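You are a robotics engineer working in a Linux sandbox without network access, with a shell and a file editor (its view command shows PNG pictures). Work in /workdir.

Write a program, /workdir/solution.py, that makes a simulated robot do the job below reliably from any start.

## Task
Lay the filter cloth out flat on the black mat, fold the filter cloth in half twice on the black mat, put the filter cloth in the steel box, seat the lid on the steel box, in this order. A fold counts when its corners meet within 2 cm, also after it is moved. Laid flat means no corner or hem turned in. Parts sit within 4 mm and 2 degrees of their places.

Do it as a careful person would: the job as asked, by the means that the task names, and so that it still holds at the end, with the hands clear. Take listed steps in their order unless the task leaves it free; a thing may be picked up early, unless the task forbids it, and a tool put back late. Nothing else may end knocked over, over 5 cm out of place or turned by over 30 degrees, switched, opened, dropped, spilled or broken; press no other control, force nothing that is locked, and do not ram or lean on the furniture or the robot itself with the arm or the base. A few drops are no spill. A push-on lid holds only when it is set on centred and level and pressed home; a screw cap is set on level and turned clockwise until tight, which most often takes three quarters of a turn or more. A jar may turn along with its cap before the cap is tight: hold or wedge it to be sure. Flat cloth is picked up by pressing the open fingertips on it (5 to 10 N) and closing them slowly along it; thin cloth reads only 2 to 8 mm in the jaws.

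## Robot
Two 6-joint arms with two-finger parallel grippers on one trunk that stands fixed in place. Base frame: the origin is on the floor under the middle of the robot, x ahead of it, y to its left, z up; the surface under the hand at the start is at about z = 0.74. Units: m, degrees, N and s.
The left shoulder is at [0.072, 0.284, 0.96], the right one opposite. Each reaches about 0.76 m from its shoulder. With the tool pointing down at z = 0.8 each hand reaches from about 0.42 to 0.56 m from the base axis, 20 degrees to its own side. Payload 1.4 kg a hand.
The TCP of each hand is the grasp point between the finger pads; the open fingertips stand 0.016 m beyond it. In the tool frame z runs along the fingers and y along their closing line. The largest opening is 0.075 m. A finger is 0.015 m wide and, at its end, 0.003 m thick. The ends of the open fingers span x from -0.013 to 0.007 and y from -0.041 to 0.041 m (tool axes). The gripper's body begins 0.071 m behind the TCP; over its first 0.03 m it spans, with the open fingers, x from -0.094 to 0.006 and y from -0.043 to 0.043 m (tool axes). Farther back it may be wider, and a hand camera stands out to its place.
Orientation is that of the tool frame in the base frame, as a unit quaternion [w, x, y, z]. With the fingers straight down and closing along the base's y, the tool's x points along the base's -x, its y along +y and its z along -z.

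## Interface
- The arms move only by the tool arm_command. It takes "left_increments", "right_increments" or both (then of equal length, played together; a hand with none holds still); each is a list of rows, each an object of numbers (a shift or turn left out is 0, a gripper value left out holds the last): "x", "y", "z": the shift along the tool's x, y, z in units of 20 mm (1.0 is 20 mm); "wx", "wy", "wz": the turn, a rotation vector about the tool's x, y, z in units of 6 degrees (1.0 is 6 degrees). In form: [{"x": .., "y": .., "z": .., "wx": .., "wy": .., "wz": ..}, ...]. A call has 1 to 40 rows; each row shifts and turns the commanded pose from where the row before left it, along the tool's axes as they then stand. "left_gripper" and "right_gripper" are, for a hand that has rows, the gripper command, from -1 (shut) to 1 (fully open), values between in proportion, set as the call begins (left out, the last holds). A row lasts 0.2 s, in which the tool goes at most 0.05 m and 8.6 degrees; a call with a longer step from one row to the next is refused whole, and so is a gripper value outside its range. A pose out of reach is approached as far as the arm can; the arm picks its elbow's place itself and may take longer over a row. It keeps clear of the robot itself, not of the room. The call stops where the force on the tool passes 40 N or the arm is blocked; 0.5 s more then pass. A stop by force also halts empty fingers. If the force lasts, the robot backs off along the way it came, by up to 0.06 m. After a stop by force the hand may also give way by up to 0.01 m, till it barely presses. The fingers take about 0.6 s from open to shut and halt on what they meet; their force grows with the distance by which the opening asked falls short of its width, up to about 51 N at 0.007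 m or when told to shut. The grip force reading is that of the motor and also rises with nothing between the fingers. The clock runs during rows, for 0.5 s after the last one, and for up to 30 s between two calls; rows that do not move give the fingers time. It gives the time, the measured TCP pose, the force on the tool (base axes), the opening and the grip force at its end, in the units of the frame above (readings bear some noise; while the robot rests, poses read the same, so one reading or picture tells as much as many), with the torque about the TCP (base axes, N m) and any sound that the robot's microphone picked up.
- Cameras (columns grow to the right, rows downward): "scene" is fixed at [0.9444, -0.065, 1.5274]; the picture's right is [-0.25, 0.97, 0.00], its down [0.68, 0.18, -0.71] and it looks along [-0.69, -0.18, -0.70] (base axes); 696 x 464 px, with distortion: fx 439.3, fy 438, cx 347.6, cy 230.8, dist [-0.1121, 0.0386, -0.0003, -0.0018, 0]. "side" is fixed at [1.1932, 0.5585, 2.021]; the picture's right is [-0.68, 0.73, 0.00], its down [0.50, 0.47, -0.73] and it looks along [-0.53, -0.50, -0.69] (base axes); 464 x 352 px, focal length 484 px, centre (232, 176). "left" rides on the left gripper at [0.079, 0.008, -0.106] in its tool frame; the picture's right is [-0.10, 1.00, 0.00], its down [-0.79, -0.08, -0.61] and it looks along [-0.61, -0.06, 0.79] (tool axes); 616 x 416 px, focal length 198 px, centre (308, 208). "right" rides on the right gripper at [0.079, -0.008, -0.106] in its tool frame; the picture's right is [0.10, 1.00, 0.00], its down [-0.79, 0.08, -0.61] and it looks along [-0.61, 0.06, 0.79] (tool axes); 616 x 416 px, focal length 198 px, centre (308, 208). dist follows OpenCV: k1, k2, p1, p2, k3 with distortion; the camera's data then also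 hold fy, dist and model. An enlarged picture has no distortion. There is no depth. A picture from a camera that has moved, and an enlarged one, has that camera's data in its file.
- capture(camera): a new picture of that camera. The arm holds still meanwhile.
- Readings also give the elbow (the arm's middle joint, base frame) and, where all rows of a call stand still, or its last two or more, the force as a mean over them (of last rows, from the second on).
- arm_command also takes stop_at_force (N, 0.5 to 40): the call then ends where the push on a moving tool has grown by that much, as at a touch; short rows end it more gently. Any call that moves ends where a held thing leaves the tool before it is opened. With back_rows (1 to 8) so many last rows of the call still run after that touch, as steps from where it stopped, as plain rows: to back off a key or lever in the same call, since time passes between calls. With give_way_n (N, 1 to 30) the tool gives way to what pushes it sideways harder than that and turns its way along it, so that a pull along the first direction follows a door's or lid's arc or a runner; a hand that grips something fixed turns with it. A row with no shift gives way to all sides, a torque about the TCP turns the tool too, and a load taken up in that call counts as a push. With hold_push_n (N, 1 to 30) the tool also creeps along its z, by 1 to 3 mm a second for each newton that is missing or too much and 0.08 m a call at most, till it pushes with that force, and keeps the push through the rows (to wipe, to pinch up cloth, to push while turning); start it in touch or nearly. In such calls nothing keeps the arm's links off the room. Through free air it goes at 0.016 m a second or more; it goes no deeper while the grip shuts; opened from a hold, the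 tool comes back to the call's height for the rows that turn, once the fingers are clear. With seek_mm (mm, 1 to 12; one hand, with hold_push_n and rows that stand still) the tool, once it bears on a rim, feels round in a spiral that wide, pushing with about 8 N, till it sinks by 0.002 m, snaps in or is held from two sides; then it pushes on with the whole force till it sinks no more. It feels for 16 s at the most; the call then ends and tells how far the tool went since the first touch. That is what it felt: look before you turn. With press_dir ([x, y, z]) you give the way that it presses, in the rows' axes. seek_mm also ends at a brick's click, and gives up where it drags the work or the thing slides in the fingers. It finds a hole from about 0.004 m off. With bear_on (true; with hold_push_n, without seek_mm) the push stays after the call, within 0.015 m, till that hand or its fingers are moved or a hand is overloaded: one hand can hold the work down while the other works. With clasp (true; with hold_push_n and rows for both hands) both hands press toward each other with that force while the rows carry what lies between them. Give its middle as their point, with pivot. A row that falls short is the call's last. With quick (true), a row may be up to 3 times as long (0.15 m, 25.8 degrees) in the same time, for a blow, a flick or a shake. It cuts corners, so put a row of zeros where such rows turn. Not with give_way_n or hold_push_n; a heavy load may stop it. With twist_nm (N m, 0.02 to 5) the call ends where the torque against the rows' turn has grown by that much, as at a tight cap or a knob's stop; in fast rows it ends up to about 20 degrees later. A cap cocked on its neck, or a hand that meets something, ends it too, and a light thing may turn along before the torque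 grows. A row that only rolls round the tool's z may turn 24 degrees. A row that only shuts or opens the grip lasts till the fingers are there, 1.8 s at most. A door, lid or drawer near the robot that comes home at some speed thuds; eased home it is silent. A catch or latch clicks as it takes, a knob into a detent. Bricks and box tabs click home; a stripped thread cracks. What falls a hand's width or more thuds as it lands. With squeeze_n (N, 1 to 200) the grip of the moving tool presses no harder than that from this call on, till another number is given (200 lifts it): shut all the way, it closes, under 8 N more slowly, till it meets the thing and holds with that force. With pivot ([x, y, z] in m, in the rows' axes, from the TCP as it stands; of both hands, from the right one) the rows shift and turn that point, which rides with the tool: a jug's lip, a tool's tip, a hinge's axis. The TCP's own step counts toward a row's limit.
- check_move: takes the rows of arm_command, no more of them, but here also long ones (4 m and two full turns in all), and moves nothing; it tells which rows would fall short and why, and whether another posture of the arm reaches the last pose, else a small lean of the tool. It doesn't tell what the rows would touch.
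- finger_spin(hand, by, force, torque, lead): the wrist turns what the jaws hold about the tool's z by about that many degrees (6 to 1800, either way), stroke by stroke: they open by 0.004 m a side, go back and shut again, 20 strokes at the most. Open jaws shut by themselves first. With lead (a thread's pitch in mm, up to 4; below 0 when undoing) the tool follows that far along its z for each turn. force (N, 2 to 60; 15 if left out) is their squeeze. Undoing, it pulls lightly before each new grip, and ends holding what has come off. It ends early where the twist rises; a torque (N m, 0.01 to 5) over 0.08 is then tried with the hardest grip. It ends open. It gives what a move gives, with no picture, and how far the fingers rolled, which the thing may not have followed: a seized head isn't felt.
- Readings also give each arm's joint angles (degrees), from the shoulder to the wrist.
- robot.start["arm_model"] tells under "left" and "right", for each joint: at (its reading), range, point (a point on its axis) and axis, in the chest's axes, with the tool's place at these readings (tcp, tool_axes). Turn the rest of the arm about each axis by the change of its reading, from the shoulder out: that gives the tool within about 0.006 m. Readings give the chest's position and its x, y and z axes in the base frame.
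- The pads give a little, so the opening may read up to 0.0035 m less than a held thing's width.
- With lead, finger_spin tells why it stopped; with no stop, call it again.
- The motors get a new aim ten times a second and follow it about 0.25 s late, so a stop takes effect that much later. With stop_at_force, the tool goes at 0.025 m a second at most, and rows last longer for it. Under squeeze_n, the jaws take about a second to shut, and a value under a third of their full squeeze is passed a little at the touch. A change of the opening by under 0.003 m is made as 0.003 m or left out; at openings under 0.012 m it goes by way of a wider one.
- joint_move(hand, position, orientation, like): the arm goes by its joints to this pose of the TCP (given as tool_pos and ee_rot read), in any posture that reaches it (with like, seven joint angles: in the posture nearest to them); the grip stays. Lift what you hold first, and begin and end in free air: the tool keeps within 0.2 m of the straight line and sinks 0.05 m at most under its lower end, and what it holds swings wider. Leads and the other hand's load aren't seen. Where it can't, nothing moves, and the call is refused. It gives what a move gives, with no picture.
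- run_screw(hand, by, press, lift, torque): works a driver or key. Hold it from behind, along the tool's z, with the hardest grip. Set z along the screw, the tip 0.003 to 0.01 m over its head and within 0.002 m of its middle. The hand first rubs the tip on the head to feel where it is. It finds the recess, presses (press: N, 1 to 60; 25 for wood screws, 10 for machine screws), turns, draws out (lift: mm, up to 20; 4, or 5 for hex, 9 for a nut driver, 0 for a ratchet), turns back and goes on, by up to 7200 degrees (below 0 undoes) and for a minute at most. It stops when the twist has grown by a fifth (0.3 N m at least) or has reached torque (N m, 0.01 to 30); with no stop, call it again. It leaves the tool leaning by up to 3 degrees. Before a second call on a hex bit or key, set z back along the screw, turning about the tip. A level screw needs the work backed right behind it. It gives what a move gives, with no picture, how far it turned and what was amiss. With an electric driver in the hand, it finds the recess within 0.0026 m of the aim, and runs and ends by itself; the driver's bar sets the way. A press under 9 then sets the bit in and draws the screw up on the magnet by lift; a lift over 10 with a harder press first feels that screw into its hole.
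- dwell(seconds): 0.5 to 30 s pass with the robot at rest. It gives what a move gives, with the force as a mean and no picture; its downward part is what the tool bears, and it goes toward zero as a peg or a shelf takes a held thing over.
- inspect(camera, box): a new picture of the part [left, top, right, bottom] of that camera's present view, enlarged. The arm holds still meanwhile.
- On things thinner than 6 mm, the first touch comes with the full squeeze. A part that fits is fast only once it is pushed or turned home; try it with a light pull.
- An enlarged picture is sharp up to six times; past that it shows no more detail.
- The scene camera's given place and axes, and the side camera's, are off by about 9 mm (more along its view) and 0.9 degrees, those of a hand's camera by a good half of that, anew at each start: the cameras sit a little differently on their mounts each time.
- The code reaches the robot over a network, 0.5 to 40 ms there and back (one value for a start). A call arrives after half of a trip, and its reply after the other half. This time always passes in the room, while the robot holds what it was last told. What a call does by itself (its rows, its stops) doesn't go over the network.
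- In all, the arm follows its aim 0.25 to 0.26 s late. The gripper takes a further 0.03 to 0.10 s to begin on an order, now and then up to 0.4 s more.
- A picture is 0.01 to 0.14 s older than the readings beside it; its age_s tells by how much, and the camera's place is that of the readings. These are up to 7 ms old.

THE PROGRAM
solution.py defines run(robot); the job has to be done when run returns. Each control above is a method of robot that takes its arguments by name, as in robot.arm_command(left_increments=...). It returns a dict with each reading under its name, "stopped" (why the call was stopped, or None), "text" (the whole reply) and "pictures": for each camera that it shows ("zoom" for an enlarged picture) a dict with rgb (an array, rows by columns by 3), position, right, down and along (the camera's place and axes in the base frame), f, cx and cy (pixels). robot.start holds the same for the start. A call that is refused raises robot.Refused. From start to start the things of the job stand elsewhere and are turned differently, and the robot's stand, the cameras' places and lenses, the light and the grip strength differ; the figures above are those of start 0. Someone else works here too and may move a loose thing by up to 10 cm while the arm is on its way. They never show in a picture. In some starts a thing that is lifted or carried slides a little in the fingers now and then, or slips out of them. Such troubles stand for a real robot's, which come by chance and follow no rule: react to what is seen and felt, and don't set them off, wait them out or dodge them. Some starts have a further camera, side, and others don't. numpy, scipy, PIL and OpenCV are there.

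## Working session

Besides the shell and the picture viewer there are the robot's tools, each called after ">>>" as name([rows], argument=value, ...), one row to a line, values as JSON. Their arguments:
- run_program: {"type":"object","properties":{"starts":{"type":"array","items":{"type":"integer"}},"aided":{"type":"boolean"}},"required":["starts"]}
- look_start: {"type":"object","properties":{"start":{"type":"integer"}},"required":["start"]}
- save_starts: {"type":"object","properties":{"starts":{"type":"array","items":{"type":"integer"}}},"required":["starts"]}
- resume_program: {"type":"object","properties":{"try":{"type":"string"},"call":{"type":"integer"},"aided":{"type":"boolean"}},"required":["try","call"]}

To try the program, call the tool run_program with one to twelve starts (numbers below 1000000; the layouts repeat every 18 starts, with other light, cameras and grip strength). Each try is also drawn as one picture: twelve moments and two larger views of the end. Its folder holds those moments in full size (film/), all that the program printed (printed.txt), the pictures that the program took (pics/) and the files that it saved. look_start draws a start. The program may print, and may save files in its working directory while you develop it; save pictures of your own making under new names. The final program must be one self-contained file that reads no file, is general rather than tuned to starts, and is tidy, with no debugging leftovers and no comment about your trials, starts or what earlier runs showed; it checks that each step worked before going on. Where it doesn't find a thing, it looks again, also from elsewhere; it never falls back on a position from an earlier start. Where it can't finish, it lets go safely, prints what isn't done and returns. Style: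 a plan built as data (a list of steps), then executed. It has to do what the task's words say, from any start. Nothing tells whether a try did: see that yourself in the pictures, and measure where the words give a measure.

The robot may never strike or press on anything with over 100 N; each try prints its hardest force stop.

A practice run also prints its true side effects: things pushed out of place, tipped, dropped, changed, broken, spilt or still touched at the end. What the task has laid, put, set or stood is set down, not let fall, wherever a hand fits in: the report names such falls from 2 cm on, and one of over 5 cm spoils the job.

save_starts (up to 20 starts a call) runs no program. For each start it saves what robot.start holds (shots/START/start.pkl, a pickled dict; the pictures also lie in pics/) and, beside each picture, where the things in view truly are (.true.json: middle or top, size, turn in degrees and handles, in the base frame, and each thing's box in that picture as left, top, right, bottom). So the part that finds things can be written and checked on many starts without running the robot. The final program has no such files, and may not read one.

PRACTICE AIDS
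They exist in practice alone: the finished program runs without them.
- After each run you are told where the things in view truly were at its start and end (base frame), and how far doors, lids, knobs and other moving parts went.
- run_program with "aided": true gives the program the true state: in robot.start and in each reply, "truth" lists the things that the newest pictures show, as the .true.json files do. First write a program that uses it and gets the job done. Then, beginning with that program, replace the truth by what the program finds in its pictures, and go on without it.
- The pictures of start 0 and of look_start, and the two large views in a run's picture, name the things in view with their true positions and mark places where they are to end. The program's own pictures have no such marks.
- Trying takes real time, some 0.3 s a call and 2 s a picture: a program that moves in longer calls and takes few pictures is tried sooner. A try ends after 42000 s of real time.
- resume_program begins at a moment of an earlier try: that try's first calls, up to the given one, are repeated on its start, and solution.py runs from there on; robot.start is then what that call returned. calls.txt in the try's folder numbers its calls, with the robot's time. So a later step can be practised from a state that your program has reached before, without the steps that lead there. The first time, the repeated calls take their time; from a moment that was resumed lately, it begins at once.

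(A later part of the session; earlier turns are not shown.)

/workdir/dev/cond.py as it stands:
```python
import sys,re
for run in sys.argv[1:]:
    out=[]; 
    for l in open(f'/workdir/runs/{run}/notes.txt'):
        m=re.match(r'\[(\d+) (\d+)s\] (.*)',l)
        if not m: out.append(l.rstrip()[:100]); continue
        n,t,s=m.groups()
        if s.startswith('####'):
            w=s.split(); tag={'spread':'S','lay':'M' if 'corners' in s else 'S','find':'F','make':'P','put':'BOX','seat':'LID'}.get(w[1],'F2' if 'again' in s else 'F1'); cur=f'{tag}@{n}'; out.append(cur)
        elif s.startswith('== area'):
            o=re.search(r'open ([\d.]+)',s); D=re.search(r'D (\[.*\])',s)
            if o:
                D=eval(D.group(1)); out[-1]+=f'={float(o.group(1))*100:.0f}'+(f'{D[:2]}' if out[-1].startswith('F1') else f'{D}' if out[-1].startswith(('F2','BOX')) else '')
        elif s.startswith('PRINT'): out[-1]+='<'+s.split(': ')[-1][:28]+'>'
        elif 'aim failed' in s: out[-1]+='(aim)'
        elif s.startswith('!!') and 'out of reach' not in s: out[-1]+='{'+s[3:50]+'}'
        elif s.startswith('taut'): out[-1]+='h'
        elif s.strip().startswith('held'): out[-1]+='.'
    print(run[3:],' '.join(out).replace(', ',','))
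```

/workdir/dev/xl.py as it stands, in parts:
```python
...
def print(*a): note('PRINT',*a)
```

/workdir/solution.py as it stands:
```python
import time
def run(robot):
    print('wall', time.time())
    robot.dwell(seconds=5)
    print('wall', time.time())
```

```bash
cd /workdir && python3 dev/build.py dev/x20.py
```

```text
(no output)
```

>>> run_program(starts=[19,20,22,23,25,27,28,30,31,32,33,35], aided=true)

```text
start 19: the program ran to its end; ended at 462 s after 416 calls; force stops 1, the hardest at 40 N; side effects: none; picture: runs/033_start19/film.png
truly, at the start (base frame, m): filter cloth middle [0.336, 0.196, 0.759], its own corners [[0.384, 0.274, 0.742], [0.355, 0.116, 0.743], [0.354, 0.059, 0.743], [0.232, 0.208, 0.741]], 28% lying open; black mat top [0.43, -0.07, 0.742], turned -90.0 degrees; cloth box top [0.33, -0.387, 0.744], turned -90.0 degrees; steel lid middle [0.659, -0.388, 0.757], turned -176.0 degrees; steel box middle [0.33, -0.387, 0.765], turned -90.0 degrees
truly, at the end (base frame, m): filter cloth middle [0.462, -0.002, 0.745], its own corners [[0.298, 0.069, 0.743], [0.312, 0.055, 0.743], [0.626, 0.072, 0.745], [0.612, 0.079, 0.752]], 50% lying open; black mat top [0.43, -0.07, 0.742], turned -90.0 degrees; cloth box top [0.33, -0.387, 0.744], turned -90.0 degrees; steel lid middle [0.659, -0.388, 0.757], turned -176.0 degrees; steel box middle [0.33, -0.387, 0.765], turned -90.0 degrees

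start 20: the program ran to its end; ended at 460 s after 370 calls; force stops 0; side effects: none; picture: runs/033_start20/film.png
truly, at the start (base frame, m): filter cloth middle [0.433, 0.255, 0.755], its own corners [[0.466, 0.332, 0.743], [0.505, 0.214, 0.741], [0.466, 0.142, 0.741], [0.308, 0.277, 0.741]], 27% lying open; black mat top [0.53, -0.07, 0.742], turned -90.0 degrees; cloth box top [0.43, -0.387, 0.744], turned -90.0 degrees; steel lid middle [0.683, -0.403, 0.757], turned -105.0 degrees; steel box middle [0.43, -0.387, 0.765], turned -90.0 degrees
truly, at the end (base frame, m): filter cloth middle [0.464, -0.047, 0.744], its own corners [[0.296, -0.192, 0.75], [0.325, 0.111, 0.754], [0.636, 0.104, 0.743], [0.608, -0.213, 0.75]], 98% lying open; black mat top [0.53, -0.07, 0.742], turned -90.0 degrees; cloth box top [0.43, -0.387, 0.744], turned -90.0 degrees; steel lid middle [0.683, -0.403, 0.757], turned -105.0 degrees; steel box middle [0.43, -0.387, 0.765], turned -90.0 degrees

start 22: the program crashed; ended at 453 s after 366 calls; force stops 0; side effects: none; picture: runs/033_start22/film.png
truly, at the start (base frame, m): filter cloth middle [0.426, 0.224, 0.759], its own corners [[0.469, 0.3, 0.742], [0.477, 0.153, 0.749], [0.457, 0.109, 0.743], [0.357, 0.251, 0.741]], 27% lying open; black mat top [0.53, -0.07, 0.742], turned -90.0 degrees; cloth box top [0.43, -0.387, 0.744], turned -90.0 degrees; steel lid middle [0.706, -0.343, 0.758], turned 3.0 degrees; steel box middle [0.43, -0.387, 0.765], turned -90.0 degrees
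truly, at the end (base frame, m): filter cloth middle [0.478, -0.045, 0.747], its own corners [[0.623, -0.112, 0.743], [0.334, -0.121, 0.759], [0.328, 0.055, 0.758], [0.636, 0.069, 0.752]], 61% lying open; black mat top [0.53, -0.07, 0.742], turned -90.0 degrees; cloth box top [0.43, -0.387, 0.744], turned -90.0 degrees; steel lid middle [0.706, -0.343, 0.758], turned 3.0 degrees; steel box middle [0.43, -0.387, 0.765], turned -90.0 degrees
Traceback (most recent call last):
  File "solution.py", line 2334, in run
    spy.save()
    ~~~~~~~~^^
  File "solution.py", line 2289, in save
    pickle.dump(dict(log=s.log, states=s.states, start=s.start, extra=dict(mat=s.mat, more=s.extra)), open('log.pkl', 'wb'))
    ~~~~~~~~~~~^^^^^^^^^^^^^^^^^^^^^^^^^^^^^^^^^^^^^^^^^^^^^^^^^^^^^^^^^^^^^^^^^^^^^^^^^^^^^^^^^^^^^^^^^^^^^^^^^^^^^^^^^^^^^
AttributeError: Can't get local object 'Spy.__getattr__.<locals>.g'

start 23: the program ran to its end; ended at 181 s after 155 calls; force stops 0; side effects: none; picture: runs/033_start23/film.png
truly, at the start (base frame, m): filter cloth middle [0.428, 0.245, 0.755], its own corners [[0.451, 0.319, 0.742], [0.494, 0.209, 0.741], [0.464, 0.128, 0.743], [0.287, 0.281, 0.741]], 29% lying open; black mat top [0.48, -0.02, 0.742], turned -90.0 degrees; cloth box top [0.38, -0.337, 0.744], turned -90.0 degrees; steel lid middle [0.647, -0.348, 0.757], turned 171.0 degrees; steel box middle [0.38, -0.337, 0.765], turned -90.0 degrees
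truly, at the end (base frame, m): filter cloth middle [0.434, 0.015, 0.743], its own corners [[0.28, -0.141, 0.756], [0.269, 0.172, 0.749], [0.593, 0.175, 0.743], [0.599, -0.143, 0.743]], 100% lying open; black mat top [0.48, -0.02, 0.742], turned -90.0 degrees; cloth box top [0.38, -0.337, 0.744], turned -90.0 degrees; steel lid middle [0.647, -0.348, 0.757], turned 171.0 degrees; steel box middle [0.38, -0.337, 0.765], turned -90.0 degrees

start 25: the program ran to its end; ended at 430 s after 397 calls; force stops 0; side effects: none; picture: runs/033_start25/film.png
truly, at the start (base frame, m): filter cloth middle [0.343, 0.367, 0.756], its own corners [[0.364, 0.458, 0.742], [0.421, 0.341, 0.741], [0.404, 0.249, 0.741], [0.205, 0.378, 0.741]], 30% lying open; black mat top [0.43, 0.03, 0.742], turned -90.0 degrees; cloth box top [0.33, -0.287, 0.744], turned -90.0 degrees; steel lid middle [0.623, -0.29, 0.757], turned -103.0 degrees; steel box middle [0.33, -0.287, 0.765], turned -90.0 degrees
truly, at the end (base frame, m): filter cloth middle [0.346, 0.027, 0.752], its own corners [[0.313, -0.045, 0.743], [0.291, -0.055, 0.743], [0.288, -0.065, 0.758], [0.31, -0.023, 0.743]], 25% lying open; black mat top [0.43, 0.03, 0.742], turned -90.0 degrees; cloth box top [0.33, -0.287, 0.744], turned -90.0 degrees; steel lid middle [0.623, -0.29, 0.757], turned -103.0 degrees; steel box middle [0.33, -0.287, 0.765], turned -90.0 degrees

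start 27: the program ran to its end; ended at 440 s after 384 calls; force stops 1, the hardest at 40 N; side effects: none; picture: runs/033_start27/film.png
truly, at the start (base frame, m): filter cloth middle [0.445, 0.262, 0.756], its own corners [[0.444, 0.374, 0.742], [0.499, 0.255, 0.782], [0.543, 0.158, 0.743], [0.38, 0.189, 0.743]], 33% lying open; black mat top [0.53, 0.03, 0.742], turned -90.0 degrees; cloth box top [0.43, -0.287, 0.744], turned -90.0 degrees; steel lid middle [0.73, -0.211, 0.758], turned -68.0 degrees; steel box middle [0.43, -0.287, 0.765], turned -90.0 degrees
truly, at the end (base frame, m): filter cloth middle [0.383, 0.046, 0.747], its own corners [[0.313, -0.027, 0.743], [0.312, -0.044, 0.745], [0.308, -0.042, 0.752], [0.332, -0.007, 0.743]], 28% lying open; black mat top [0.53, 0.03, 0.742], turned -90.0 degrees; cloth box top [0.43, -0.287, 0.744], turned -90.0 degrees; steel lid middle [0.73, -0.211, 0.758], turned -68.0 degrees; steel box middle [0.43, -0.287, 0.765], turned -90.0 degrees

start 28: the program ran to its end; ended at 455 s after 395 calls; force stops 0; side effects: none; picture: runs/033_start28/film.png
truly, at the start (base frame, m): filter cloth middle [0.313, 0.327, 0.757], its own corners [[0.341, 0.419, 0.743], [0.387, 0.277, 0.741], [0.375, 0.209, 0.743], [0.198, 0.303, 0.741]], 27% lying open; black mat top [0.43, 0.03, 0.742], turned -90.0 degrees; cloth box top [0.33, -0.287, 0.744], turned -90.0 degrees; steel lid middle [0.639, -0.255, 0.758], turned 104.0 degrees; steel box middle [0.33, -0.287, 0.765], turned -90.0 degrees
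truly, at the end (base frame, m): filter cloth middle [0.321, -0.288, 0.749], its own corners [[0.261, -0.357, 0.762], [0.266, -0.354, 0.754], [0.248, -0.367, 0.759], [0.256, -0.354, 0.745]], 26% lying open; black mat top [0.43, 0.03, 0.742], turned -90.0 degrees; cloth box top [0.33, -0.287, 0.744], turned -90.0 degrees; steel lid middle [0.639, -0.255, 0.758], turned 104.0 degrees; steel box middle [0.33, -0.287, 0.765], turned -90.0 degrees

start 30: the program ran to its end; ended at 442 s after 392 calls; force stops 2, the hardest at 48 N; side effects: none; picture: runs/033_start30/film.png
truly, at the start (base frame, m): filter cloth middle [0.421, 0.213, 0.758], its own corners [[0.411, 0.322, 0.744], [0.511, 0.198, 0.753], [0.506, 0.154, 0.751], [0.361, 0.16, 0.743]], 28% lying open; black mat top [0.48, -0.02, 0.742], turned -90.0 degrees; cloth box top [0.38, -0.337, 0.744], turned -90.0 degrees; steel lid middle [0.667, -0.355, 0.757], turned -13.0 degrees; steel box middle [0.38, -0.337, 0.765], turned -90.0 degrees
truly, at the end (base frame, m): filter cloth middle [0.356, -0.005, 0.747], its own corners [[0.297, -0.062, 0.743], [0.292, -0.109, 0.75], [0.275, -0.101, 0.743], [0.305, -0.07, 0.743]], 30% lying open; black mat top [0.48, -0.02, 0.742], turned -90.0 degrees; cloth box top [0.38, -0.337, 0.744], turned -90.0 degrees; steel lid middle [0.667, -0.355, 0.757], turned -13.0 degrees; steel box middle [0.38, -0.337, 0.765], turned -90.0 degrees

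start 31: the program ran to its end; ended at 444 s after 418 calls; force stops 0; side effects: none; picture: runs/033_start31/film.png
truly, at the start (base frame, m): filter cloth middle [0.429, 0.252, 0.758], its own corners [[0.464, 0.34, 0.743], [0.502, 0.197, 0.741], [0.467, 0.133, 0.743], [0.354, 0.272, 0.741]], 25% lying open; black mat top [0.48, -0.02, 0.742], turned -90.0 degrees; cloth box top [0.38, -0.337, 0.744], turned -90.0 degrees; steel lid middle [0.643, -0.302, 0.758], turned -8.0 degrees; steel box middle [0.38, -0.337, 0.765], turned -90.0 degrees
truly, at the end (base frame, m): filter cloth middle [0.359, -0.325, 0.749], its own corners [[0.284, -0.255, 0.755], [0.281, -0.263, 0.754], [0.295, -0.246, 0.759], [0.288, -0.253, 0.755]], 26% lying open; black mat top [0.48, -0.02, 0.742], turned -90.0 degrees; cloth box top [0.38, -0.337, 0.744], turned -90.0 degrees; steel lid middle [0.383, -0.346, 0.804], turned 1.0 degrees; steel box middle [0.38, -0.337, 0.765], turned -90.0 degrees

start 32: the program ran to its end; ended at 462 s after 397 calls; force stops 0; side effects: none; picture: runs/033_start32/film.png
truly, at the start (base frame, m): filter cloth middle [0.302, 0.295, 0.757], its own corners [[0.348, 0.389, 0.743], [0.377, 0.239, 0.759], [0.358, 0.192, 0.741], [0.203, 0.298, 0.741]], 29% lying open; black mat top [0.43, -0.07, 0.742], turned -90.0 degrees; cloth box top [0.33, -0.387, 0.744], turned -90.0 degrees; steel lid middle [0.608, -0.395, 0.757], turned 176.0 degrees; steel box middle [0.33, -0.387, 0.765], turned -90.0 degrees
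truly, at the end (base frame, m): filter cloth middle [0.378, -0.005, 0.748], its own corners [[0.302, 0.081, 0.743], [0.311, 0.074, 0.749], [0.293, 0.061, 0.746], [0.306, 0.071, 0.743]], 27% lying open; black mat top [0.43, -0.07, 0.742], turned -90.0 degrees; cloth box top [0.33, -0.387, 0.744], turned -90.0 degrees; steel lid middle [0.608, -0.395, 0.757], turned 176.0 degrees; steel box middle [0.33, -0.387, 0.765], turned -90.0 degrees

start 33: the program ran to its end; ended at 380 s after 361 calls; force stops 0; side effects: none; picture: runs/033_start33/film.png
truly, at the start (base frame, m): filter cloth middle [0.392, 0.264, 0.757], its own corners [[0.423, 0.333, 0.742], [0.46, 0.213, 0.741], [0.408, 0.143, 0.741], [0.335, 0.298, 0.741]], 22% lying open; black mat top [0.48, -0.07, 0.742], turned -90.0 degrees; cloth box top [0.38, -0.387, 0.744], turned -90.0 degrees; steel lid middle [0.644, -0.39, 0.757], turned 85.0 degrees; steel box middle [0.38, -0.387, 0.765], turned -90.0 degrees
truly, at the end (base frame, m): filter cloth middle [0.352, -0.386, 0.752], its own corners [[0.297, -0.311, 0.781], [0.285, -0.322, 0.767], [0.298, -0.319, 0.783], [0.288, -0.331, 0.774]], 24% lying open; black mat top [0.48, -0.07, 0.742], turned -90.0 degrees; cloth box top [0.384, -0.393, 0.744], turned -90.0 degrees; steel lid middle [0.382, -0.393, 0.801], turned 90.0 degrees; steel box middle [0.384, -0.393, 0.765], turned -90.0 degrees

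start 35: the program ran to its end; ended at 398 s after 358 calls; force stops 0; side effects: none; picture: runs/033_start35/film.png
truly, at the start (base frame, m): filter cloth middle [0.4, 0.304, 0.757], its own corners [[0.391, 0.382, 0.743], [0.477, 0.292, 0.741], [0.479, 0.2, 0.743], [0.255, 0.291, 0.741]], 29% lying open; black mat top [0.48, 0.03, 0.742], turned -90.0 degrees; cloth box top [0.38, -0.287, 0.744], turned -90.0 degrees; steel lid middle [0.642, -0.254, 0.758], turned -76.0 degrees; steel box middle [0.38, -0.287, 0.765], turned -90.0 degrees
truly, at the end (base frame, m): filter cloth middle [0.365, -0.299, 0.75], its own corners [[0.302, -0.371, 0.755], [0.295, -0.376, 0.748], [0.3, -0.379, 0.747], [0.306, -0.358, 0.745]], 25% lying open; black mat top [0.48, 0.03, 0.742], turned -90.0 degrees; cloth box top [0.381, -0.289, 0.744], turned -90.0 degrees; steel lid middle [0.382, -0.291, 0.801], turned -90.0 degrees; steel box middle [0.381, -0.289, 0.765], turned -90.0 degrees
```

```bash
cd /workdir; python3 dev/cond.py $(ls runs|grep ^033); grep -h -A12 Traceback runs/033_start23/notes.txt runs/033_start22/notes.txt | tail -40
```

```text
_start19 F@12=28 S@26.=45 S@47..h=100 M@76.=100 F1@97=51[4,8] F2@152..=25[8,13,14,16,16,18] BOX@188.<virtual>=21[8,13,19,23,24,25] S@222.=34 S@247..h=50 S@276..h=51 S@309..h=99 S@337..h=99 F1@369=50[17,20]
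_start20 F@12=27 S@26.=36 S@48.=36 S@69.=48 S@90..h=78 S@119..h=98 S@148..h=98 S@177...h=99 M@222.=98 S@243..{stopped in row 4 (right hand): the held thing l}.h=95 S@291..h=99 S@319..{stopped in row 3 (left hand): the held thing le}..=98
_start22 F@13=27 S@27.=47 S@48..h=50 S@78..h=100 S@108..h=99 S@141..h=100 S@169..h=100 S@203..h=99 S@231..h=98 M@265.=95 S@286..h=98 S@314.=33 S@337..h=61
_start23 F@12=29 S@26.=34 S@47....h=52 S@92..h=99 M@121..=100 M@155   File "solution.py",line 2331,in run     try: experiment(spy,rig,resumed)          ~~~~~~~~~~^^^^^^^^^^^^^^^^^^^   File "solution.py",line 2445,in experiment     note('LEFT UNDONE',[s.name for s in execute(Job(rig),plan)])                                         ~~~~~~~^^^^^^^^^^^^^^^   File "solution.py",line 2242,in execute     step.act(job)     ~~~~~~~~^^^^^   File "solution.py",line 1746,in straighten_tip     rig,corner = job.rig,turned_tips(job)[0]                            ~~~~~~~~~~~~~~~~^^^ IndexError: list index out of range 
_start25 F@12=30 S@26.=33 S@47..h=97 S@76..h=100 M@104..=100 M@138.=100 F1@159=51[9,16] F2@218..=26[6,13,15,17,18,19] BOX@255.<virtual>=22[9,12,13,13,17,17] BOX@289.<a layer was left behind>=23[9,14,15,16,20,25] BOX@316.<a layer was left behind>=24[11,18,21,28,29,38] BOX@343.<a layer was left behind>=25[15,18,22,31,32,45] BOX@370.<a layer was left behind>=25[18,22,24,35,37,50]
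_start27 F@12=33 S@26.=44 S@50...h=48 S@92..h=97 S@120..h=99 S@151..h=99 M@183.=97 F1@204{stopped in row 2 (left hand): the held thing le}{stopped in row 3 (right hand): the force on the}=50[15,23] F2@315..=27[12,14,20,20,22,23] BOX@356.<a layer was left behind>=28[8,17,18,28,42,43]
_start28 F@12=27 S@26.=37 S@47..h=69 S@74....h=78 S@131=78 S@141{stopped in row 15 (right hand): the arm was blo}=78 S@151..h=90 S@181..h=97 S@211..h=99 M@241.=100 F1@262=48[5,15] F2@321..=25[9,15,16,20,24,29] BOX@360.=26[10,13,17,18,21,23]
_start30 F@12=28 S@26..=36 S@60..h=78 S@91..h=97 M@122.=99 F1@143{stopped in row 3 (left hand): the force on the }<the cloth was lost on the wa>=95[293,320] S@170..h=99 F1@204=51[10,11] F2@259..=25[9,9,11,11,20,21] BOX@296.<a layer was left behind>=27[9,17,19,21,23,25] BOX@323.<a layer was left behind>=30[11,21,40,40,42,46] BOX@350.{stopped in row 9 (right hand): the force on the}.<a layer was left behind>=30[11,20,42,43,45,48]
_start31 F@12=25 S@26.=35 S@47..h=47 S@76..h=93 S@103..h=99 S@131..h=95 S@159..h=99 M@190..=100 F1@227=50[9,12] F2@278..=26[4,12,12,13,14,15] BOX@314.=26[4,9,12,12,16,24] LID@346<the lid is no longer where i>=26 LID@361=26
_start32 F@12=29 S@26.=34 S@50..h=64 S@79..h=48 S@111....=49 S@165{stopped in row 3 (right hand): the held thing l}...h=50 S@210.=33 S@231..h=63 S@263..h=99 F1@291=50[11,15] F2@346...=27[8,11,13,17,22,22]
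_start33 F@12=22 S@26.=40 S@47..h=61 S@76..h=98 F1@106=51[14,24] F2@161..<a layer was left behind>=47[19,22,305,307,312,313] F2@201..<a layer was left behind>=48[11,22,304,305,311,313] F2@239..=26[8,9,12,19,20,22] BOX@276.=23[8,12,18,20,21,23] LID@308=24
_start35 F@12=29 S@26.=40 S@47..h=75 S@77..h=98 S@108..h=100 M@136.=98 S@157..h=99 F1@185=51[4,15] F2@240..=26[8,9,9,13,14,15] BOX@276.=25[7,11,12,18,23,23] LID@308=25
[155 181s] Traceback (most recent call last):
  File "solution.py", line 2331, in run
    try: experiment(spy, rig, resumed)
         ~~~~~~~~~~^^^^^^^^^^^^^^^^^^^
  File "solution.py", line 2445, in experiment
    note('LEFT UNDONE',[s.name for s in execute(Job(rig),plan)])
                                        ~~~~~~~^^^^^^^^^^^^^^^
  File "solution.py", line 2242, in execute
    step.act(job)
    ~~~~~~~~^^^^^
  File "solution.py", line 1746, in straighten_tip
    rig, corner = job.rig, turned_tips(job)[0]
                           ~~~~~~~~~~~~~~~~^^^
```

```bash
cd /workdir && for r in $(ls runs|grep ^033); do grep -E "LEFT |held .* op(48|56)" runs/$r/notes.txt | grep -v UNDONE | sed "s/^/${r:9} /" | cut -c1-230; done
```

```text
19 [169 193s]    LEFT pic169 share 0.00 seen 1.00 missed False tool [[1, -1, -2], [7, -2, -2]] z [70, 65]
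19 [199 220s]    held Scoop r sw0 op48 st4.0 ld6 sl0.85 | w41 z12 pinch 44 tool [[10, 2, 1], [-7, 1, -9], [0, -1, -18], [10, 2, -20]]
19 [201 222s]    LEFT pic201 share 0.00 seen 0.29 missed False tool [[10, 3, 1], [-6, 1, -10], [0, -1, -18], [10, 2, -20]] z [62, 73, 82, 83]
25 [235 275s]    LEFT pic235 share 0.00 seen 1.00 missed False tool [[2, 0, -11], [10, 0, -25]] z [79, 79]
25 [266 305s]    held Scoop r sw0 op56 st5.5 ld6 sl0.85 | w36 z15 pinch 46 tool [[-1, -2, -9], [8, -2, -12], [12, -3, -11], [10, 0, -14]]
25 [268 308s]    LEFT pic268 share 0.00 seen 0.90 missed False tool [[-3, -2, -8], [5, -2, -10], [9, -2, -9], [8, 0, -12]] z [69, 71, 70, 74]
25 [300 338s]    held Scoop r sw0 op48 st5.5 ld6 sl0.85 | w37 z16 pinch 40 tool [[0, -3, -1], [-11, -4, -4], [0, 0, -26], [7, -26, -2]]
25 [302 340s]    LEFT pic302 share 0.43 seen 0.84 missed True tool [[-1, -1, 0], [-12, -2, -3], [0, 0, -25], [-1, -64, 47]] z [61, 64, 86, 4]
25 [327 365s]    held Scoop r sw0 op56 st7.0 ld6 sl0.85 | w32 z16 pinch 45 tool [[-9, -3, -2], [9, -2, -18], [3, -24, 3], [-1, -35, -2]]
25 [329 367s]    LEFT pic329 share 0.56 seen 0.90 missed True tool [[-10, -2, 0], [8, -1, -16], [3, -58, 50], [-3, -72, 50]] z [62, 78, 3, 1]
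25 [354 391s]    held Scoop r sw0 op48 st4.0 ld12 sl0.85 | w37 z15 pinch 46 tool [[-4, -2, -2], [5, -14, 10], [9, -1, -17], [-5, -26, 8]]
25 [356 393s]    LEFT pic356 share 0.19 seen 0.90 missed True tool [[-5, 0, -1], [9, 0, -16], [5, -54, 53], [-5, -67, 51]] z [64, 79, 2, 1]
25 [381 417s]    held Scoop r sw0 op56 st7.0 ld6 sl0.85 | w41 z17 pinch 31 tool [[-6, -2, -1], [-4, 0, -15], [6, -3, 17], [-10, -13, 11]]
25 [383 419s]    LEFT pic383 share 0.06 seen 0.88 missed True tool [[-6, -2, 1], [-4, 0, -13], [3, -34, 53], [-14, -46, 52]] z [59, 73, 2, 1]
27 [335 392s]    LEFT pic335 share 0.00 seen 1.00 missed False tool [[10, 2, -16], [14, -5, -28]] z [65, 67]
27 [368 428s]    held Scoop r sw0 op48 st7.0 ld6 sl0.85 | w17 z13 pinch -1 tool [[-1, -1, -10], [-2, -6, 10], [-12, -18, 3], [-1, 18, 23]]
27 [370 430s]    LEFT pic370 share 1.00 seen 0.75 missed True tool [[-2, -1, -8], [-2, -18, 57], [-2, -46, 52], [-13, -60, 49]] z [68, 1, 1, 2]
28 [340 401s]    LEFT pic340 share 0.00 seen 1.00 missed False tool [[4, -1, 1], [4, 0, -4]] z [75, 77]
28 [374 434s]    held Scoop r sw0 op48 st7.0 ld12 sl0.85 | w42 z19 pinch 49 tool [[6, -3, -3], [1, -1, -10], [1, 0, -20], [-3, -2, -24]]
28 [376 436s]    LEFT pic376 share 0.00 seen 0.84 missed False tool [[4, -1, 0], [-1, 1, -7], [-1, 2, -17], [-5, 0, -22]] z [67, 74, 84, 88]
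30 [276 328s]    LEFT pic276 share 0.00 seen 1.00 missed False tool [[-2, 1, -7], [12, 1, -10]] z [81, 71]
30 [307 362s]    held Scoop r sw0 op48 st7.0 ld6 sl0.85 | w16 z13 pinch 17 tool [[-3, -1, -5], [3, -8, 10], [-7, -9, 9], [-16, 0, -6]]
30 [309 364s]    LEFT pic309 share 0.70 seen 0.67 missed True tool [[-4, -1, -3], [-18, 5, -1], [-6, -47, 51], [3, -47, 53]] z [65, 63, 3, 1]
30 [334 388s]    held Scoop r sw0 op48 st4.0 ld6 sl0.85 | w29 z14 pinch 41 tool [[1, -1, -2], [1, -17, 7], [-8, -1, -22], [12, -18, 9]]
30 [336 390s]    LEFT pic336 share 0.12 seen 0.81 missed True tool [[-1, -1, -1], [-10, 0, -21], [0, -56, 50], [11, -56, 52]] z [63, 82, 3, 1]
30 [361 412s]    held Scoop r sw0 op48 st5.5 ld6 sl0.85 | w0 z14 pinch 0 tool [[5, 5, 16], [-13, 11, 10], [-2, 45, 32], [9, 47, 33]]
30 [376 429s]    held Scoop r sw0 op48 st7.7 ld6 sl0.85 | w80 z12 pinch -4 tool [[2, 11, 18], [-16, 18, 10], [-7, 50, 35], [4, 51, 37]]
30 [378 432s]    LEFT pic378 share 0.69 seen 0.56 missed True tool [[-16, -20, 46], [2, -24, 53], [-5, 18, 59], [6, 21, 59]] z [8, 1, 1, 1]
31 [295 341s]    LEFT pic295 share 0.00 seen 1.00 missed False tool [[7, 0, -7], [14, 1, -7]] z [71, 65]
31 [325 368s]    held Scoop r sw0 op48 st5.5 ld12 sl0.85 | w41 z13 pinch 47 tool [[-7, 2, -5], [7, 2, -8], [-3, 1, -11], [-4, 0, -24]]
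31 [327 370s]    LEFT pic327 share 0.00 seen 0.67 missed False tool [[-7, 2, -5], [-3, 2, -10], [7, 3, -9], [-4, 1, -24]] z [66, 71, 70, 85]
32 [377 443s]    LEFT pic377 share 0.00 seen 1.00 missed False tool [[5, -2, -7], [0, -2, -17]] z [71, 81]
33 [183 221s]    LEFT pic183 share 0.08 seen 1.00 missed True tool [[-3, -2, -13], [45, 23, 63]] z [84, 1]
33 [221 253s]    LEFT pic221 share 0.92 seen 1.00 missed True tool [[0, -1, -23], [46, 41, 40]] z [84, 12]
33 [256 280s]    LEFT pic256 share 0.00 seen 1.00 missed False tool [[4, -2, -17], [-5, -2, -25]] z [75, 87]
33 [287 315s]    held Scoop r sw0 op56 st7.0 ld6 sl0.85 | w41 z13 pinch 47 tool [[14, 3, 0], [15, 5, -6], [-6, 2, -17], [-1, 1, -20]]
33 [289 317s]    LEFT pic289 share 0.00 seen 0.47 missed False tool [[14, 3, -1], [-6, 2, -17], [16, 5, -6], [-1, 0, -21]] z [63, 79, 68, 83]
35 [257 306s]    LEFT pic257 share 0.00 seen 1.00 missed False tool [[7, 2, -3], [-5, 1, -7]] z [65, 77]
35 [287 335s]    held Scoop r sw0 op56 st5.5 ld6 sl0.85 | w41 z14 pinch 46 tool [[-5, -2, -3], [6, -4, -1], [6, -2, -14], [4, 0, -19]]
35 [289 337s]    LEFT pic289 share 0.00 seen 0.79 missed False tool [[-5, 0, -1], [6, -1, 1], [5, -1, -12], [5, 1, -17]] z [62, 60, 73, 78]
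```

```bash
cd /workdir && cat dev/load.py | head -60; grep -vE "THINGS|press|miss|  line|swept|hem cost" runs/033_start31/notes.txt | sed -n '/cloth in half 1/,$p' | cut -c1-250
```

```text
import sys,pickle,json,time,glob
for f in sorted(glob.glob('/workdir/src/[a-y]_*.py')): exec(compile(open(f).read(),f,'exec'))
np.set_printoptions(precision=3,suppress=True,linewidth=200)
class Log:
    """views of a logged run"""
    def __init__(s,name):
        s.D=pickle.load(open(f'/workdir/runs/{name}/log.pkl','rb')); s.log=s.D['log']; s.by={e['n']:e for e in s.log}
    def survey(s,n):
        k=min(k for k in s.D['states'] if k>=n); sv=Survey.__new__(Survey); sv.__dict__.update(pickle.loads(s.D['states'][k]['survey'])); sv.fixed={k:{**v,'rgb':np.zeros(v['rgb'],np.uint8)} for k,v in getattr(sv,'fixed',{}).items()}; return sv
    def pics(s): return [(e['n'],e['name'],e['args']['camera']) for e in s.log if e['name'] in('capture','inspect')]
    def view(s,n,register=True):
        e=s.by[n]; cam=e['args']['camera']; p=dict(next(iter(e['reply']['pictures'].values())))
        p['rgb']=cv2.imdecode(np.frombuffer(p['rgb'],np.uint8),1)[:,:,::-1]
        sv=s.survey(n); v=sv.view(cam,p)
        if cam in HANDS and register:
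            if e['name']=='capture': v.registered=sv.register(v)
            else:
                m=max(k for k,nm,c in s.pics() if k<n and nm=='capture' and c==cam); w=s.view(m); v.place,v.axes=w.place,w.axes
        v.hidden=s.rig(n,sv).hidden(v)
        return v
    def rig(s,n,sv=None):
        st=dict(s.D['start'])
        for e in s.log:
            if e['n']<=n: st.update({k:v for k,v in e['reply'].items() if k.startswith(('left_','right_'))})
        r=type('R',(),dict(start=st)); return Rig(r,sv or s.survey(n))
    def looks(s):
        'groups of pictures taken without a move between'
        out=[];cur=[]
        for e in s.log:
            if e['name'] in('capture','inspect'): cur.append(e['n'])
            elif cur: out.append(cur);cur=[]
        return out+([cur] if cur else [])
    def rounds(s):
        return [ns for ns in s.looks() if s.by[ns[0]]['name']=='inspect' and s.by[ns[-1]]['name']=='capture' and len(ns)>=3]
    def corners(s,ns):
        T=next((t for t in map(s.truth,ns) if t),None); return None if T is None else s.to_mat(T['own_corners'])
    def truth(s,n,name='filter cloth'):
        T=s.by[n]['reply'].get('truth') or []; return next((t for t in T if t['name']==name),None)
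    def to_mat(s,p):
        m=s.D['extra']['mat'] if s.D.get('extra') else next(t for t in s.D['start']['truth'] if t['name']=='black mat')
        return (np.array(p,float)-[m['top'][0],m['top'][1],0])@about_z(rad(m['yaw']+90))
def sheet(ims,cols,out='/workdir/dev/t.png',w=None):
    if w: ims=[cv2.resize(i,(w,int(round(w*i.shape[0]/i.shape[1]))),interpolation=cv2.INTER_AREA) for i in ims]
    H=max(i.shape[0] for i in ims); W=max(i.shape[1] for i in ims)
    ims=[np.pad(i,((0,H-i.shape[0]),(0,W-i.shape[1]),(0,0))) for i in ims]
    while len(ims)%cols: ims.append(np.zeros_like(ims[0]))
    cv2.imwrite(out,np.vstack([np.hstack(ims[k:k+cols]) for k in range(0,len(ims),cols)])[:,:,::-1])
def top(v,o=None,C=None,low=(-.26,-.24),high=(.24,.46),cs=True):
    g=TABLE_GRID; im=np.ascontiguousarray(g.draw(v,v.rgb,MAT_Z+.001).astype(np.uint8))
    P=lambda p:tuple(int(round(k)) for k in g.cell(p)[::-1])
    if o is not None and len(o.points):
        cv2.polylines(im,[np.int32(np.round(g.cell(o.points)[:,::-1]))],True,(0,255,0),1)
        for c in (o.corners if cs else []):
            cv2.line(im,P(c.xy),P(c.xy+.02*c.inward),(0,255,255),1); cv2.putText(im,f'{c.doubt:.0f}',P(c.xy-.015*c.inward),0,.45,(255,255,0) if c.doubt<4 else (0,200,255))
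    if C is not None:
        for i,p in enumerate(C): cv2.circle(im,P(p),4,(255,0,0),1)
    a,b=g.cell(low).astype(int),g.cell(high).astype(int)
    return np.ascontiguousarray(im[a[0]:b[0],a[1]:b[1]])
[227 270s] #### fold the cloth in half 1
[256 313s]   span [291, 303]
[258 313s]    hanging tips z [169, 167] span 0.299 w [24, 22] corners(fwd,left,z) [[-18, 158, 22], [-5, 155, 20], [3, -154, 32], [8, -159, 20]] D [13, 14, 310, 312, 315, 318]
[261 317s]    laid tips z [14, 9] span 0.297 w [24, 22] corners(fwd,left,z) [[139, 163, 7], [148, 158, 6], [139, -156, 3], [148, -159, 10]] D [10, 12, 314, 317, 319, 322]
[270 324s] == area 0.0510 open 0.500 top 0.757 [[-179, 91, 6], [-184, 83, 7], [137, 88, 10], [134, 79, 3]] D [9, 12, 313, 316, 318, 321]
[274 324s]    zooms 271 [-186, 90]
[278 324s]    zooms 275 [134, 87]
[278 324s] shape [161, 329] fill 1.010
[278 324s] shape [161, 329] fill 2.019
[278 324s] shape [161, 329] fill 1.010
[278 324s] #### fold the cloth in half again 1
[278 324s] fold plan 2.284 [-183, 87] [-179, -59]
[292 339s]    held Scoop l sw0 op40 st2.4 ld8 sl0.85 | w30 z14 pinch 30 tool [[8, 5, -7], [14, 6, -6]]
[293 339s]    held Scoop r sw0 op40 st2.4 ld8 sl0.85 | w19 z9 pinch 29 tool [[-67, 85, 52], [-64, 89, 57]]
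[301 346s]   snap end pic298 [[-176, 95, 3], [-185, 84, 7], [-159, 75, 19], [-164, 75, 22]] D [6, 15, 27, 30, 30, 31] tips [-166, 64, 17] [-161, -39, 14] w [30, 16]
[310 354s] == area 0.0244 open 0.260 top 0.768 [[-177, 95, 3], [-185, 84, 6], [-173, 89, 13], [-175, 86, 12]] D [4, 12, 12, 13, 14, 15]
[314 354s]    zooms 311 [-186, 101]
[314 354s] shape [161, 161] fill 0.963
[314 354s] boxed [0, 0, 0, 0] [0, 0, 0, 0]
[314 354s] shape [161, 161] fill 0.963
[314 354s] #### put the cloth in the box 1
[325 368s]    held Scoop r sw0 op48 st5.5 ld12 sl0.85 | w41 z13 pinch 47 tool [[-7, 2, -5], [7, 2, -8], [-3, 1, -11], [-4, 0, -24]]
[331 376s]   snap 0 pic329 [[-41, -369, 271], [-52, -378, 275], [-46, -367, 290], [-45, -371, 276]] D [7, 10, 15, 15, 20, 20] tips [-252, 520, 301] [-43, -377, 267] w [181, 41]
[335 379s]   snap 4 pic333 [[-160, -255, 31], [-171, -264, 35], [-164, -254, 50], [-164, -257, 37]] D [7, 10, 13, 15, 19, 19] tips [-252, 519, 301] [-163, -261, 25] w [181, 41]
[342 386s] == area 0.0205 open 0.260 top 0.764 [[-196, -235, 13], [-199, -243, 11], [-184, -226, 18], [-192, -233, 13]] D [4, 9, 12, 12, 16, 24]
[346 386s]    zooms 343 [-180, -281]
[346 386s] boxed [159, 166, 286, 249] [0, 0, 0, 0]
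[346 386s] #### seat the lid on the box 1
[346 386s] knob tilt 26
[352 391s]    before grip | true-box [318. -33.] -2.0d z-44.0 tilt 0 | thought [-54.1  67.3] -6.2d z1.3 sl[0.2 0.1] | seen None
[352 391s] PRINT seat the lid on the box: the lid is no longer where it was
[357 394s] == area 0.0205 open 0.260 top 0.764 [[-196, -235, 13], [-199, -243, 11], [-184, -226, 18], [-192, -233, 13]] D [4, 9, 12, 12, 16, 24]
[357 394s] knob [938, 938, 909, 909, 909, 909, 909]
[361 394s]    zooms 358 [-179, -281]
[361 394s] #### seat the lid on the box 2
[361 394s] knob tilt 40
[367 401s]    before grip | true-box [324. -40.] -1.0d z-44.0 tilt 0 | thought [0.4 2.1] -0.4d z3.4 sl[-0.1 -0.5] | seen [ 1.  -1.6] -0.1d z-0.5 sl[ 0.6 -0.6]
[378 412s]    carried | true-box [190.  -3.] -1.0d z28.0 tilt 0 | thought [ 2.3 -1. ] 0.2d z-0.7 sl[0.  0.1] | seen [-0.8  0.4] -0.1d z1.0 sl[ 0.3 -0.3]
[378 412s]    beside [-0.5 -1.2] -0.1d z0.1 sl[-0. -0.]
[383 415s]    carried | true-box [5. 0.] 0.0d z29.0 tilt 1 | thought [-1.4 -1.8] 0.0d z-0.2 sl[0.3 0. ] | seen [-0.3 -0.4] 0.2d z-0.2 sl[ 0.6 -0. ]
[383 415s]    under lid [-0.7 -0.4] -0.2d z0.1 sl[-0.  0.]
[390 422s]    unloaded | true-box [ 4. -5.] 0.0d z6.0 tilt 0 | thought [-0.9  1.3] -0.1d z-1.8 sl[0.6 0.1] | aim [2, -4] box [-100, -317]
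[392 423s]    drawn 2.5 | true-box [ 4. -5.] 0.0d z6.0 tilt 0 | thought [-1.5  1.9] -0.0d z-2.5 sl[0.4 0.1] | aim [2, -4] box [-100, -317]
[394 424s]    drawn 3.5 | true-box [ 3. -4.] 0.0d z6.0 tilt 0 | thought [-1.5  3.3] 0.3d z-1.6 sl[0.3 0.6] | aim [2, -4] box [-100, -317]
[396 426s]    drawn 4.2 | true-box [ 3. -4.] 0.0d z6.0 tilt 0 | thought [-1.8  3.4] 0.3d z-2.1 sl[0.2 0.6] | aim [2, -4] box [-100, -317]
[398 427s]    drawn 5 | true-box [ 3. -4.] 0.0d z6.0 tilt 0 | thought [-2.5  3.5] 0.3d z-2.6 sl[0.1 0.6] | aim [2, -4] box [-100, -317]
[400 428s]    drawn 6 | true-box [ 3. -3.] 0.0d z6.0 tilt 0 | thought [-2.9  2.6] 0.3d z-2.9 sl[-0.   0.6] | aim [2, -4] box [-100, -317]
[408 435s] == area 0.0000 open 0.260 top 0.764 [[-196, -235, 13], [-199, -243, 12], [-185, -226, 17], [-192, -233, 13]] D [4, 9, 11, 12, 15, 23]
[408 435s] knob [476, 481, 651, 858, 900, 927, 926]
[418 443s]    END | true-box [ 3. -9.] 1.0d z3.0 tilt 2 | thought [ 0.1 -0.4] -0.5d z-0.4 sl[ 2.2 -0.6] | seen [ 0.2 -0. ] -0.6d z0.4 sl[ 1.7 -0.4]
[418 443s] LEFT UNDONE ['seat the lid on the box']
```

```bash
cd /workdir && cat > dev/an60.py <<'EOF'
# corner history in layer order (bottom..top), frame: out along the loose corner's diagonal, lateral (toward robot), z
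import sys,re,numpy as np
np.set_printoptions(linewidth=220)
for run in sys.argv[1:]:
    rows=[]; tag=''
    for l in open(f'/workdir/runs/{run}/notes.txt'):
        if '####' in l: tag=l.split('#### ')[1].strip(); continue
        m=re.search(r'(== area|snap \w+).*?(\[\[.*?\]\])',l)
        if m: rows.append((tag,m[1],np.array(eval(m[2]),float),l.split(']')[0][1:]))
    print('##',run); order=None
    for i,(tag,kind,C,n) in enumerate(rows):
        if tag.startswith('fold the cloth in half ') and 'again' not in tag and kind=='== area':
            F=rows[i-1][2]; side=np.sign(C[:,1].mean()-np.mean(F[:,1])); near=F[:,0]<F[:,0].mean(); bottom=(F[:,1]-F[:,1].mean())*side>0
            try: order=[int(np.flatnonzero((near==a)&(bottom==b))[0]) for a,b in((1,1),(1,0),(0,0),(0,1))]
            except IndexError: order=None; continue
            print('  flat z',F[order,2].astype(int),'own',order,'side',side,' F1 (ahead,out,z) near top-bottom',((C[order[1]]-C[order[0]])*[1,side,1]).astype(int),'far',((C[order[2]]-C[order[3]])*[1,side,1]).astype(int))
        elif order and (tag.startswith('fold the cloth in half again') or tag.startswith('put')):
            P=C[order]; u=np.array([-1,side])/2**.5; v=np.array([-1,-side])/2**.5; Q=P[:,:2]-P[:,:2].mean(0)
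            D=max(np.linalg.norm(a-b) for a in P for b in P); Dxy=max(np.linalg.norm((a-b)[:2]) for a in P for b in P)
            print(f'  {n:9}',{'f':'F2 ','p':'BOX'}[tag[0]],f'{kind:9}','out',(Q@u).round().astype(int),'lat',(Q@v).round().astype(int),'z',P[:,2].astype(int),f'D {D:.0f} xy {Dxy:.0f}')
EOF
python3 dev/an60.py $(ls runs|grep ^033)
```

```text
## 033_start19
  flat z [ 1 10  4  1] own [2, 1, 0, 3] side 1.0  F1 (ahead,out,z) near top-bottom [-1 -7 -3] far [ 0  3 -2]
  175 198s  F2  snap end  out [ 15  13 -14 -13] lat [-10   4   1   5] z [ 5  1 16 18] D 34 xy 31
  184 206s  F2  == area   out [ 6  4 -5 -4] lat [-6  7 -4  2] z [ 2  1  9 14] D 18 xy 14
  205 226s  BOX snap 0    out [ 0 -9  4  5] lat [-10   5  -2   8] z [274 264 282 280] D 23 xy 18
  209 229s  BOX snap 4    out [ 0 -4  0  4] lat [-10   6  -4   7] z [35 25 44 45] D 22 xy 17
  218 237s  BOX == area   out [  3 -15   5   7] lat [-10   4  -1   7] z [ 3  1 13 12] D 25 xy 23
  flat z [ 1  9  1 11] own [0, 1, 2, 3] side 1.0  F1 (ahead,out,z) near top-bottom [ 14 -14   0] far [14 -7 -7]
## 033_start20
## 033_start22
## 033_start23
## 033_start25
  flat z [ 1  8 -1  8] own [0, 3, 2, 1] side -1.0  F1 (ahead,out,z) near top-bottom [ 7 -5 -2] far [  9 -12  -6]
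  242 282s  F2  snap end  out [ 11   7 -11  -7] lat [ 1  3  5 -9] z [ 7  5 24 30] D 31 xy 23
  251 290s  F2  == area   out [ 8  3 -9 -1] lat [ 1  3  6 -9] z [ 6  3  8 14] D 19 xy 18
  272 312s  BOX snap 0    out [0 0 0 0] lat [ 1  5  3 -8] z [279 278 283 277] D 13 xy 13
  276 316s  BOX snap 4    out [ 0  0 -1  0] lat [ 1  5  3 -8] z [37 36 40 35] D 13 xy 13
  285 323s  BOX == area   out [ 6 -4 -1 -2] lat [ -2   7   5 -10] z [1 1 9 2] D 17 xy 17
  312 349s  BOX == area   out [  2 -11  10  -1] lat [ 0  4  4 -8] z [ 1  1 12  1] D 25 xy 22
  339 376s  BOX == area   out [ -4 -20  16   7] lat [-6  4  9 -6] z [ 1  1 12  1] D 38 xy 36
  366 402s  BOX == area   out [ -6 -23  21   8] lat [-8  6  4 -2] z [ 1  1 12  1] D 45 xy 44
  393 429s  BOX == area   out [-10 -24  22  12] lat [-7 10 -4  1] z [ 1  1 16  1] D 50 xy 47
## 033_start27
  flat z [5 8 8 9] own [0, 3, 2, 1] side -1.0  F1 (ahead,out,z) near top-bottom [ 16 -16  -3] far [12 -7 -6]
  342 399s  F2  snap end  out [ 22   0 -12 -10] lat [  8   9  -2 -16] z [ 5  1 23 32] D 49 xy 40
  352 412s  F2  == area   out [14 -7 -7  1] lat [  3   5   2 -10] z [ 5  1 13 12] D 23 xy 21
  380 439s  BOX == area   out [  0 -27  14  13] lat [ 4  5 -3 -7] z [ 1  1 10  3] D 43 xy 42
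## 033_start28
  flat z [11 14  1  1] own [2, 3, 0, 1] side -1.0  F1 (ahead,out,z) near top-bottom [ -3   0 -15] far [ 5  1 -2]
  347 407s  F2  snap end  out [ 16  21 -22 -16] lat [-4 -1 10 -5] z [17  1 21 23] D 49 xy 44
  356 415s  F2  == area   out [  8  11 -11  -8] lat [-2  2  3 -4] z [15  1 19 14] D 29 xy 23
  380 443s  BOX snap 0    out [ 5 -3  1 -2] lat [-4  5  0  0] z [290 270 286 277] D 23 xy 12
  384 446s  BOX snap 4    out [ 4 -1  0 -3] lat [-4  5 -1 -1] z [43 23 39 29] D 23 xy 10
  391 454s  BOX == area   out [13 -2 -3 -9] lat [ 1  4 -2 -3] z [17  3 20 12] D 23 xy 22
## 033_start30
  flat z [5 5 1 1] own [3, 0, 1, 2] side -1.0  F1 (ahead,out,z) near top-bottom [-7 -3 -8] far [-9  3  1]
  283 334s  F2  snap end  out [ 5  9 -9 -6] lat [-5  4 -6  7] z [ 4  1 18 21] D 27 xy 21
  292 347s  F2  == area   out [ 0  2 -9  7] lat [-2  8 -9  3] z [4 1 7 6] D 21 xy 21
  319 373s  BOX == area   out [-7 -8  1 14] lat [  1  10 -12   1] z [1 1 9 3] D 25 xy 24
  346 398s  BOX == area   out [-19 -19  15  22] lat [  1  13 -16   2] z [ 1  1 12  3] D 46 xy 44
  388 441s  BOX == area   out [-20 -20  17  23] lat [  2  13 -16   1] z [1 1 8 1] D 48 xy 47
## 033_start31
  flat z [1 4 1 3] own [0, 1, 2, 3] side 1.0  F1 (ahead,out,z) near top-bottom [-5 -8  1] far [3 9 7]
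  301 346s  F2  snap end  out [ 13  11 -14 -10] lat [-5  9 -3  0] z [ 3  7 19 22] D 31 xy 28
  310 354s  F2  == area   out [ 4  2 -3 -4] lat [-5  8 -4  0] z [ 3  6 13 12] D 15 xy 14
  331 376s  BOX snap 0    out [-2 -1  3 -1] lat [-5  9 -3 -1] z [271 275 290 276] D 20 xy 14
  335 379s  BOX snap 4    out [-2  0  2  0] lat [-5  9 -3 -1] z [31 35 50 37] D 19 xy 14
  342 386s  BOX == area   out [ 2 -2  0  0] lat [  3  11 -12  -1] z [13 11 18 13] D 24 xy 23
## 033_start32
  flat z [1 2 1 9] own [3, 2, 1, 0] side 1.0  F1 (ahead,out,z) near top-bottom [-10 -11   2] far [-5 -4 -9]
  384 449s  F2  snap end  out [  6   8 -11  -3] lat [-5 12 -2 -5] z [ 2  4 20 27] D 30 xy 23
  393 461s  F2  == area   out [-3 -1 -4  7] lat [-2 15 -7 -6] z [1 4 7 1] D 22 xy 22
## 033_start33
  flat z [6 8 1 7] own [0, 1, 2, 3] side 1.0  F1 (ahead,out,z) near top-bottom [ 12 -20  -3] far [  0   4 -13]
  193 230s  F2  == area   out [ 118  105 -118 -106] lat [  99  115 -105 -109] z [ 9  1  1 15] D 313 xy 313
  231 262s  F2  == area   out [ 117  104 -112 -109] lat [ 100  115 -112 -103] z [ 9  1 10 17] D 313 xy 313
  263 287s  F2  snap end  out [ 18   5 -16  -7] lat [-5 11 -3 -2] z [ 9  1 32 39] D 42 xy 33
  272 299s  F2  == area   out [10 -5 -5  0] lat [-11   6   1   5] z [ 5  1 12  8] D 22 xy 22
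  293 323s  BOX snap 0    out [ 2 -3  1  1] lat [-11   8  -7  10] z [282 265 286 270] D 26 xy 22
  297 327s  BOX snap 4    out [ 1 -2 -1  2] lat [-12   8  -6  10] z [45 28 49 33] D 26 xy 22
  304 334s  BOX == area   out [ 3  4 -3 -4] lat [-10   6  -5  10] z [39 25 40 32] D 23 xy 22
## 033_start35
  flat z [2 1 1 9] own [2, 3, 0, 1] side -1.0  F1 (ahead,out,z) near top-bottom [-3 -3 -1] far [  6  10 -10]
  263 312s  F2  snap end  out [ 11  12 -15  -9] lat [-9  0  1  8] z [ 2  1 16 22] D 34 xy 28
  272 320s  F2  == area   out [ 4  4 -7  0] lat [-7  1  0  6] z [2 1 8 7] D 15 xy 13
  293 344s  BOX snap 0    out [-2 -2  2  2] lat [-7  3  2  3] z [266 263 280 276] D 17 xy 11
  297 347s  BOX snap 4    out [-1 -1  0  2] lat [-7  2  2  2] z [28 25 42 38] D 17 xy 10
  304 355s  BOX == area   out [  6 -14  -1   8] lat [-5  6 -1  1] z [ 6  3 13  6] D 23 xy 23
```

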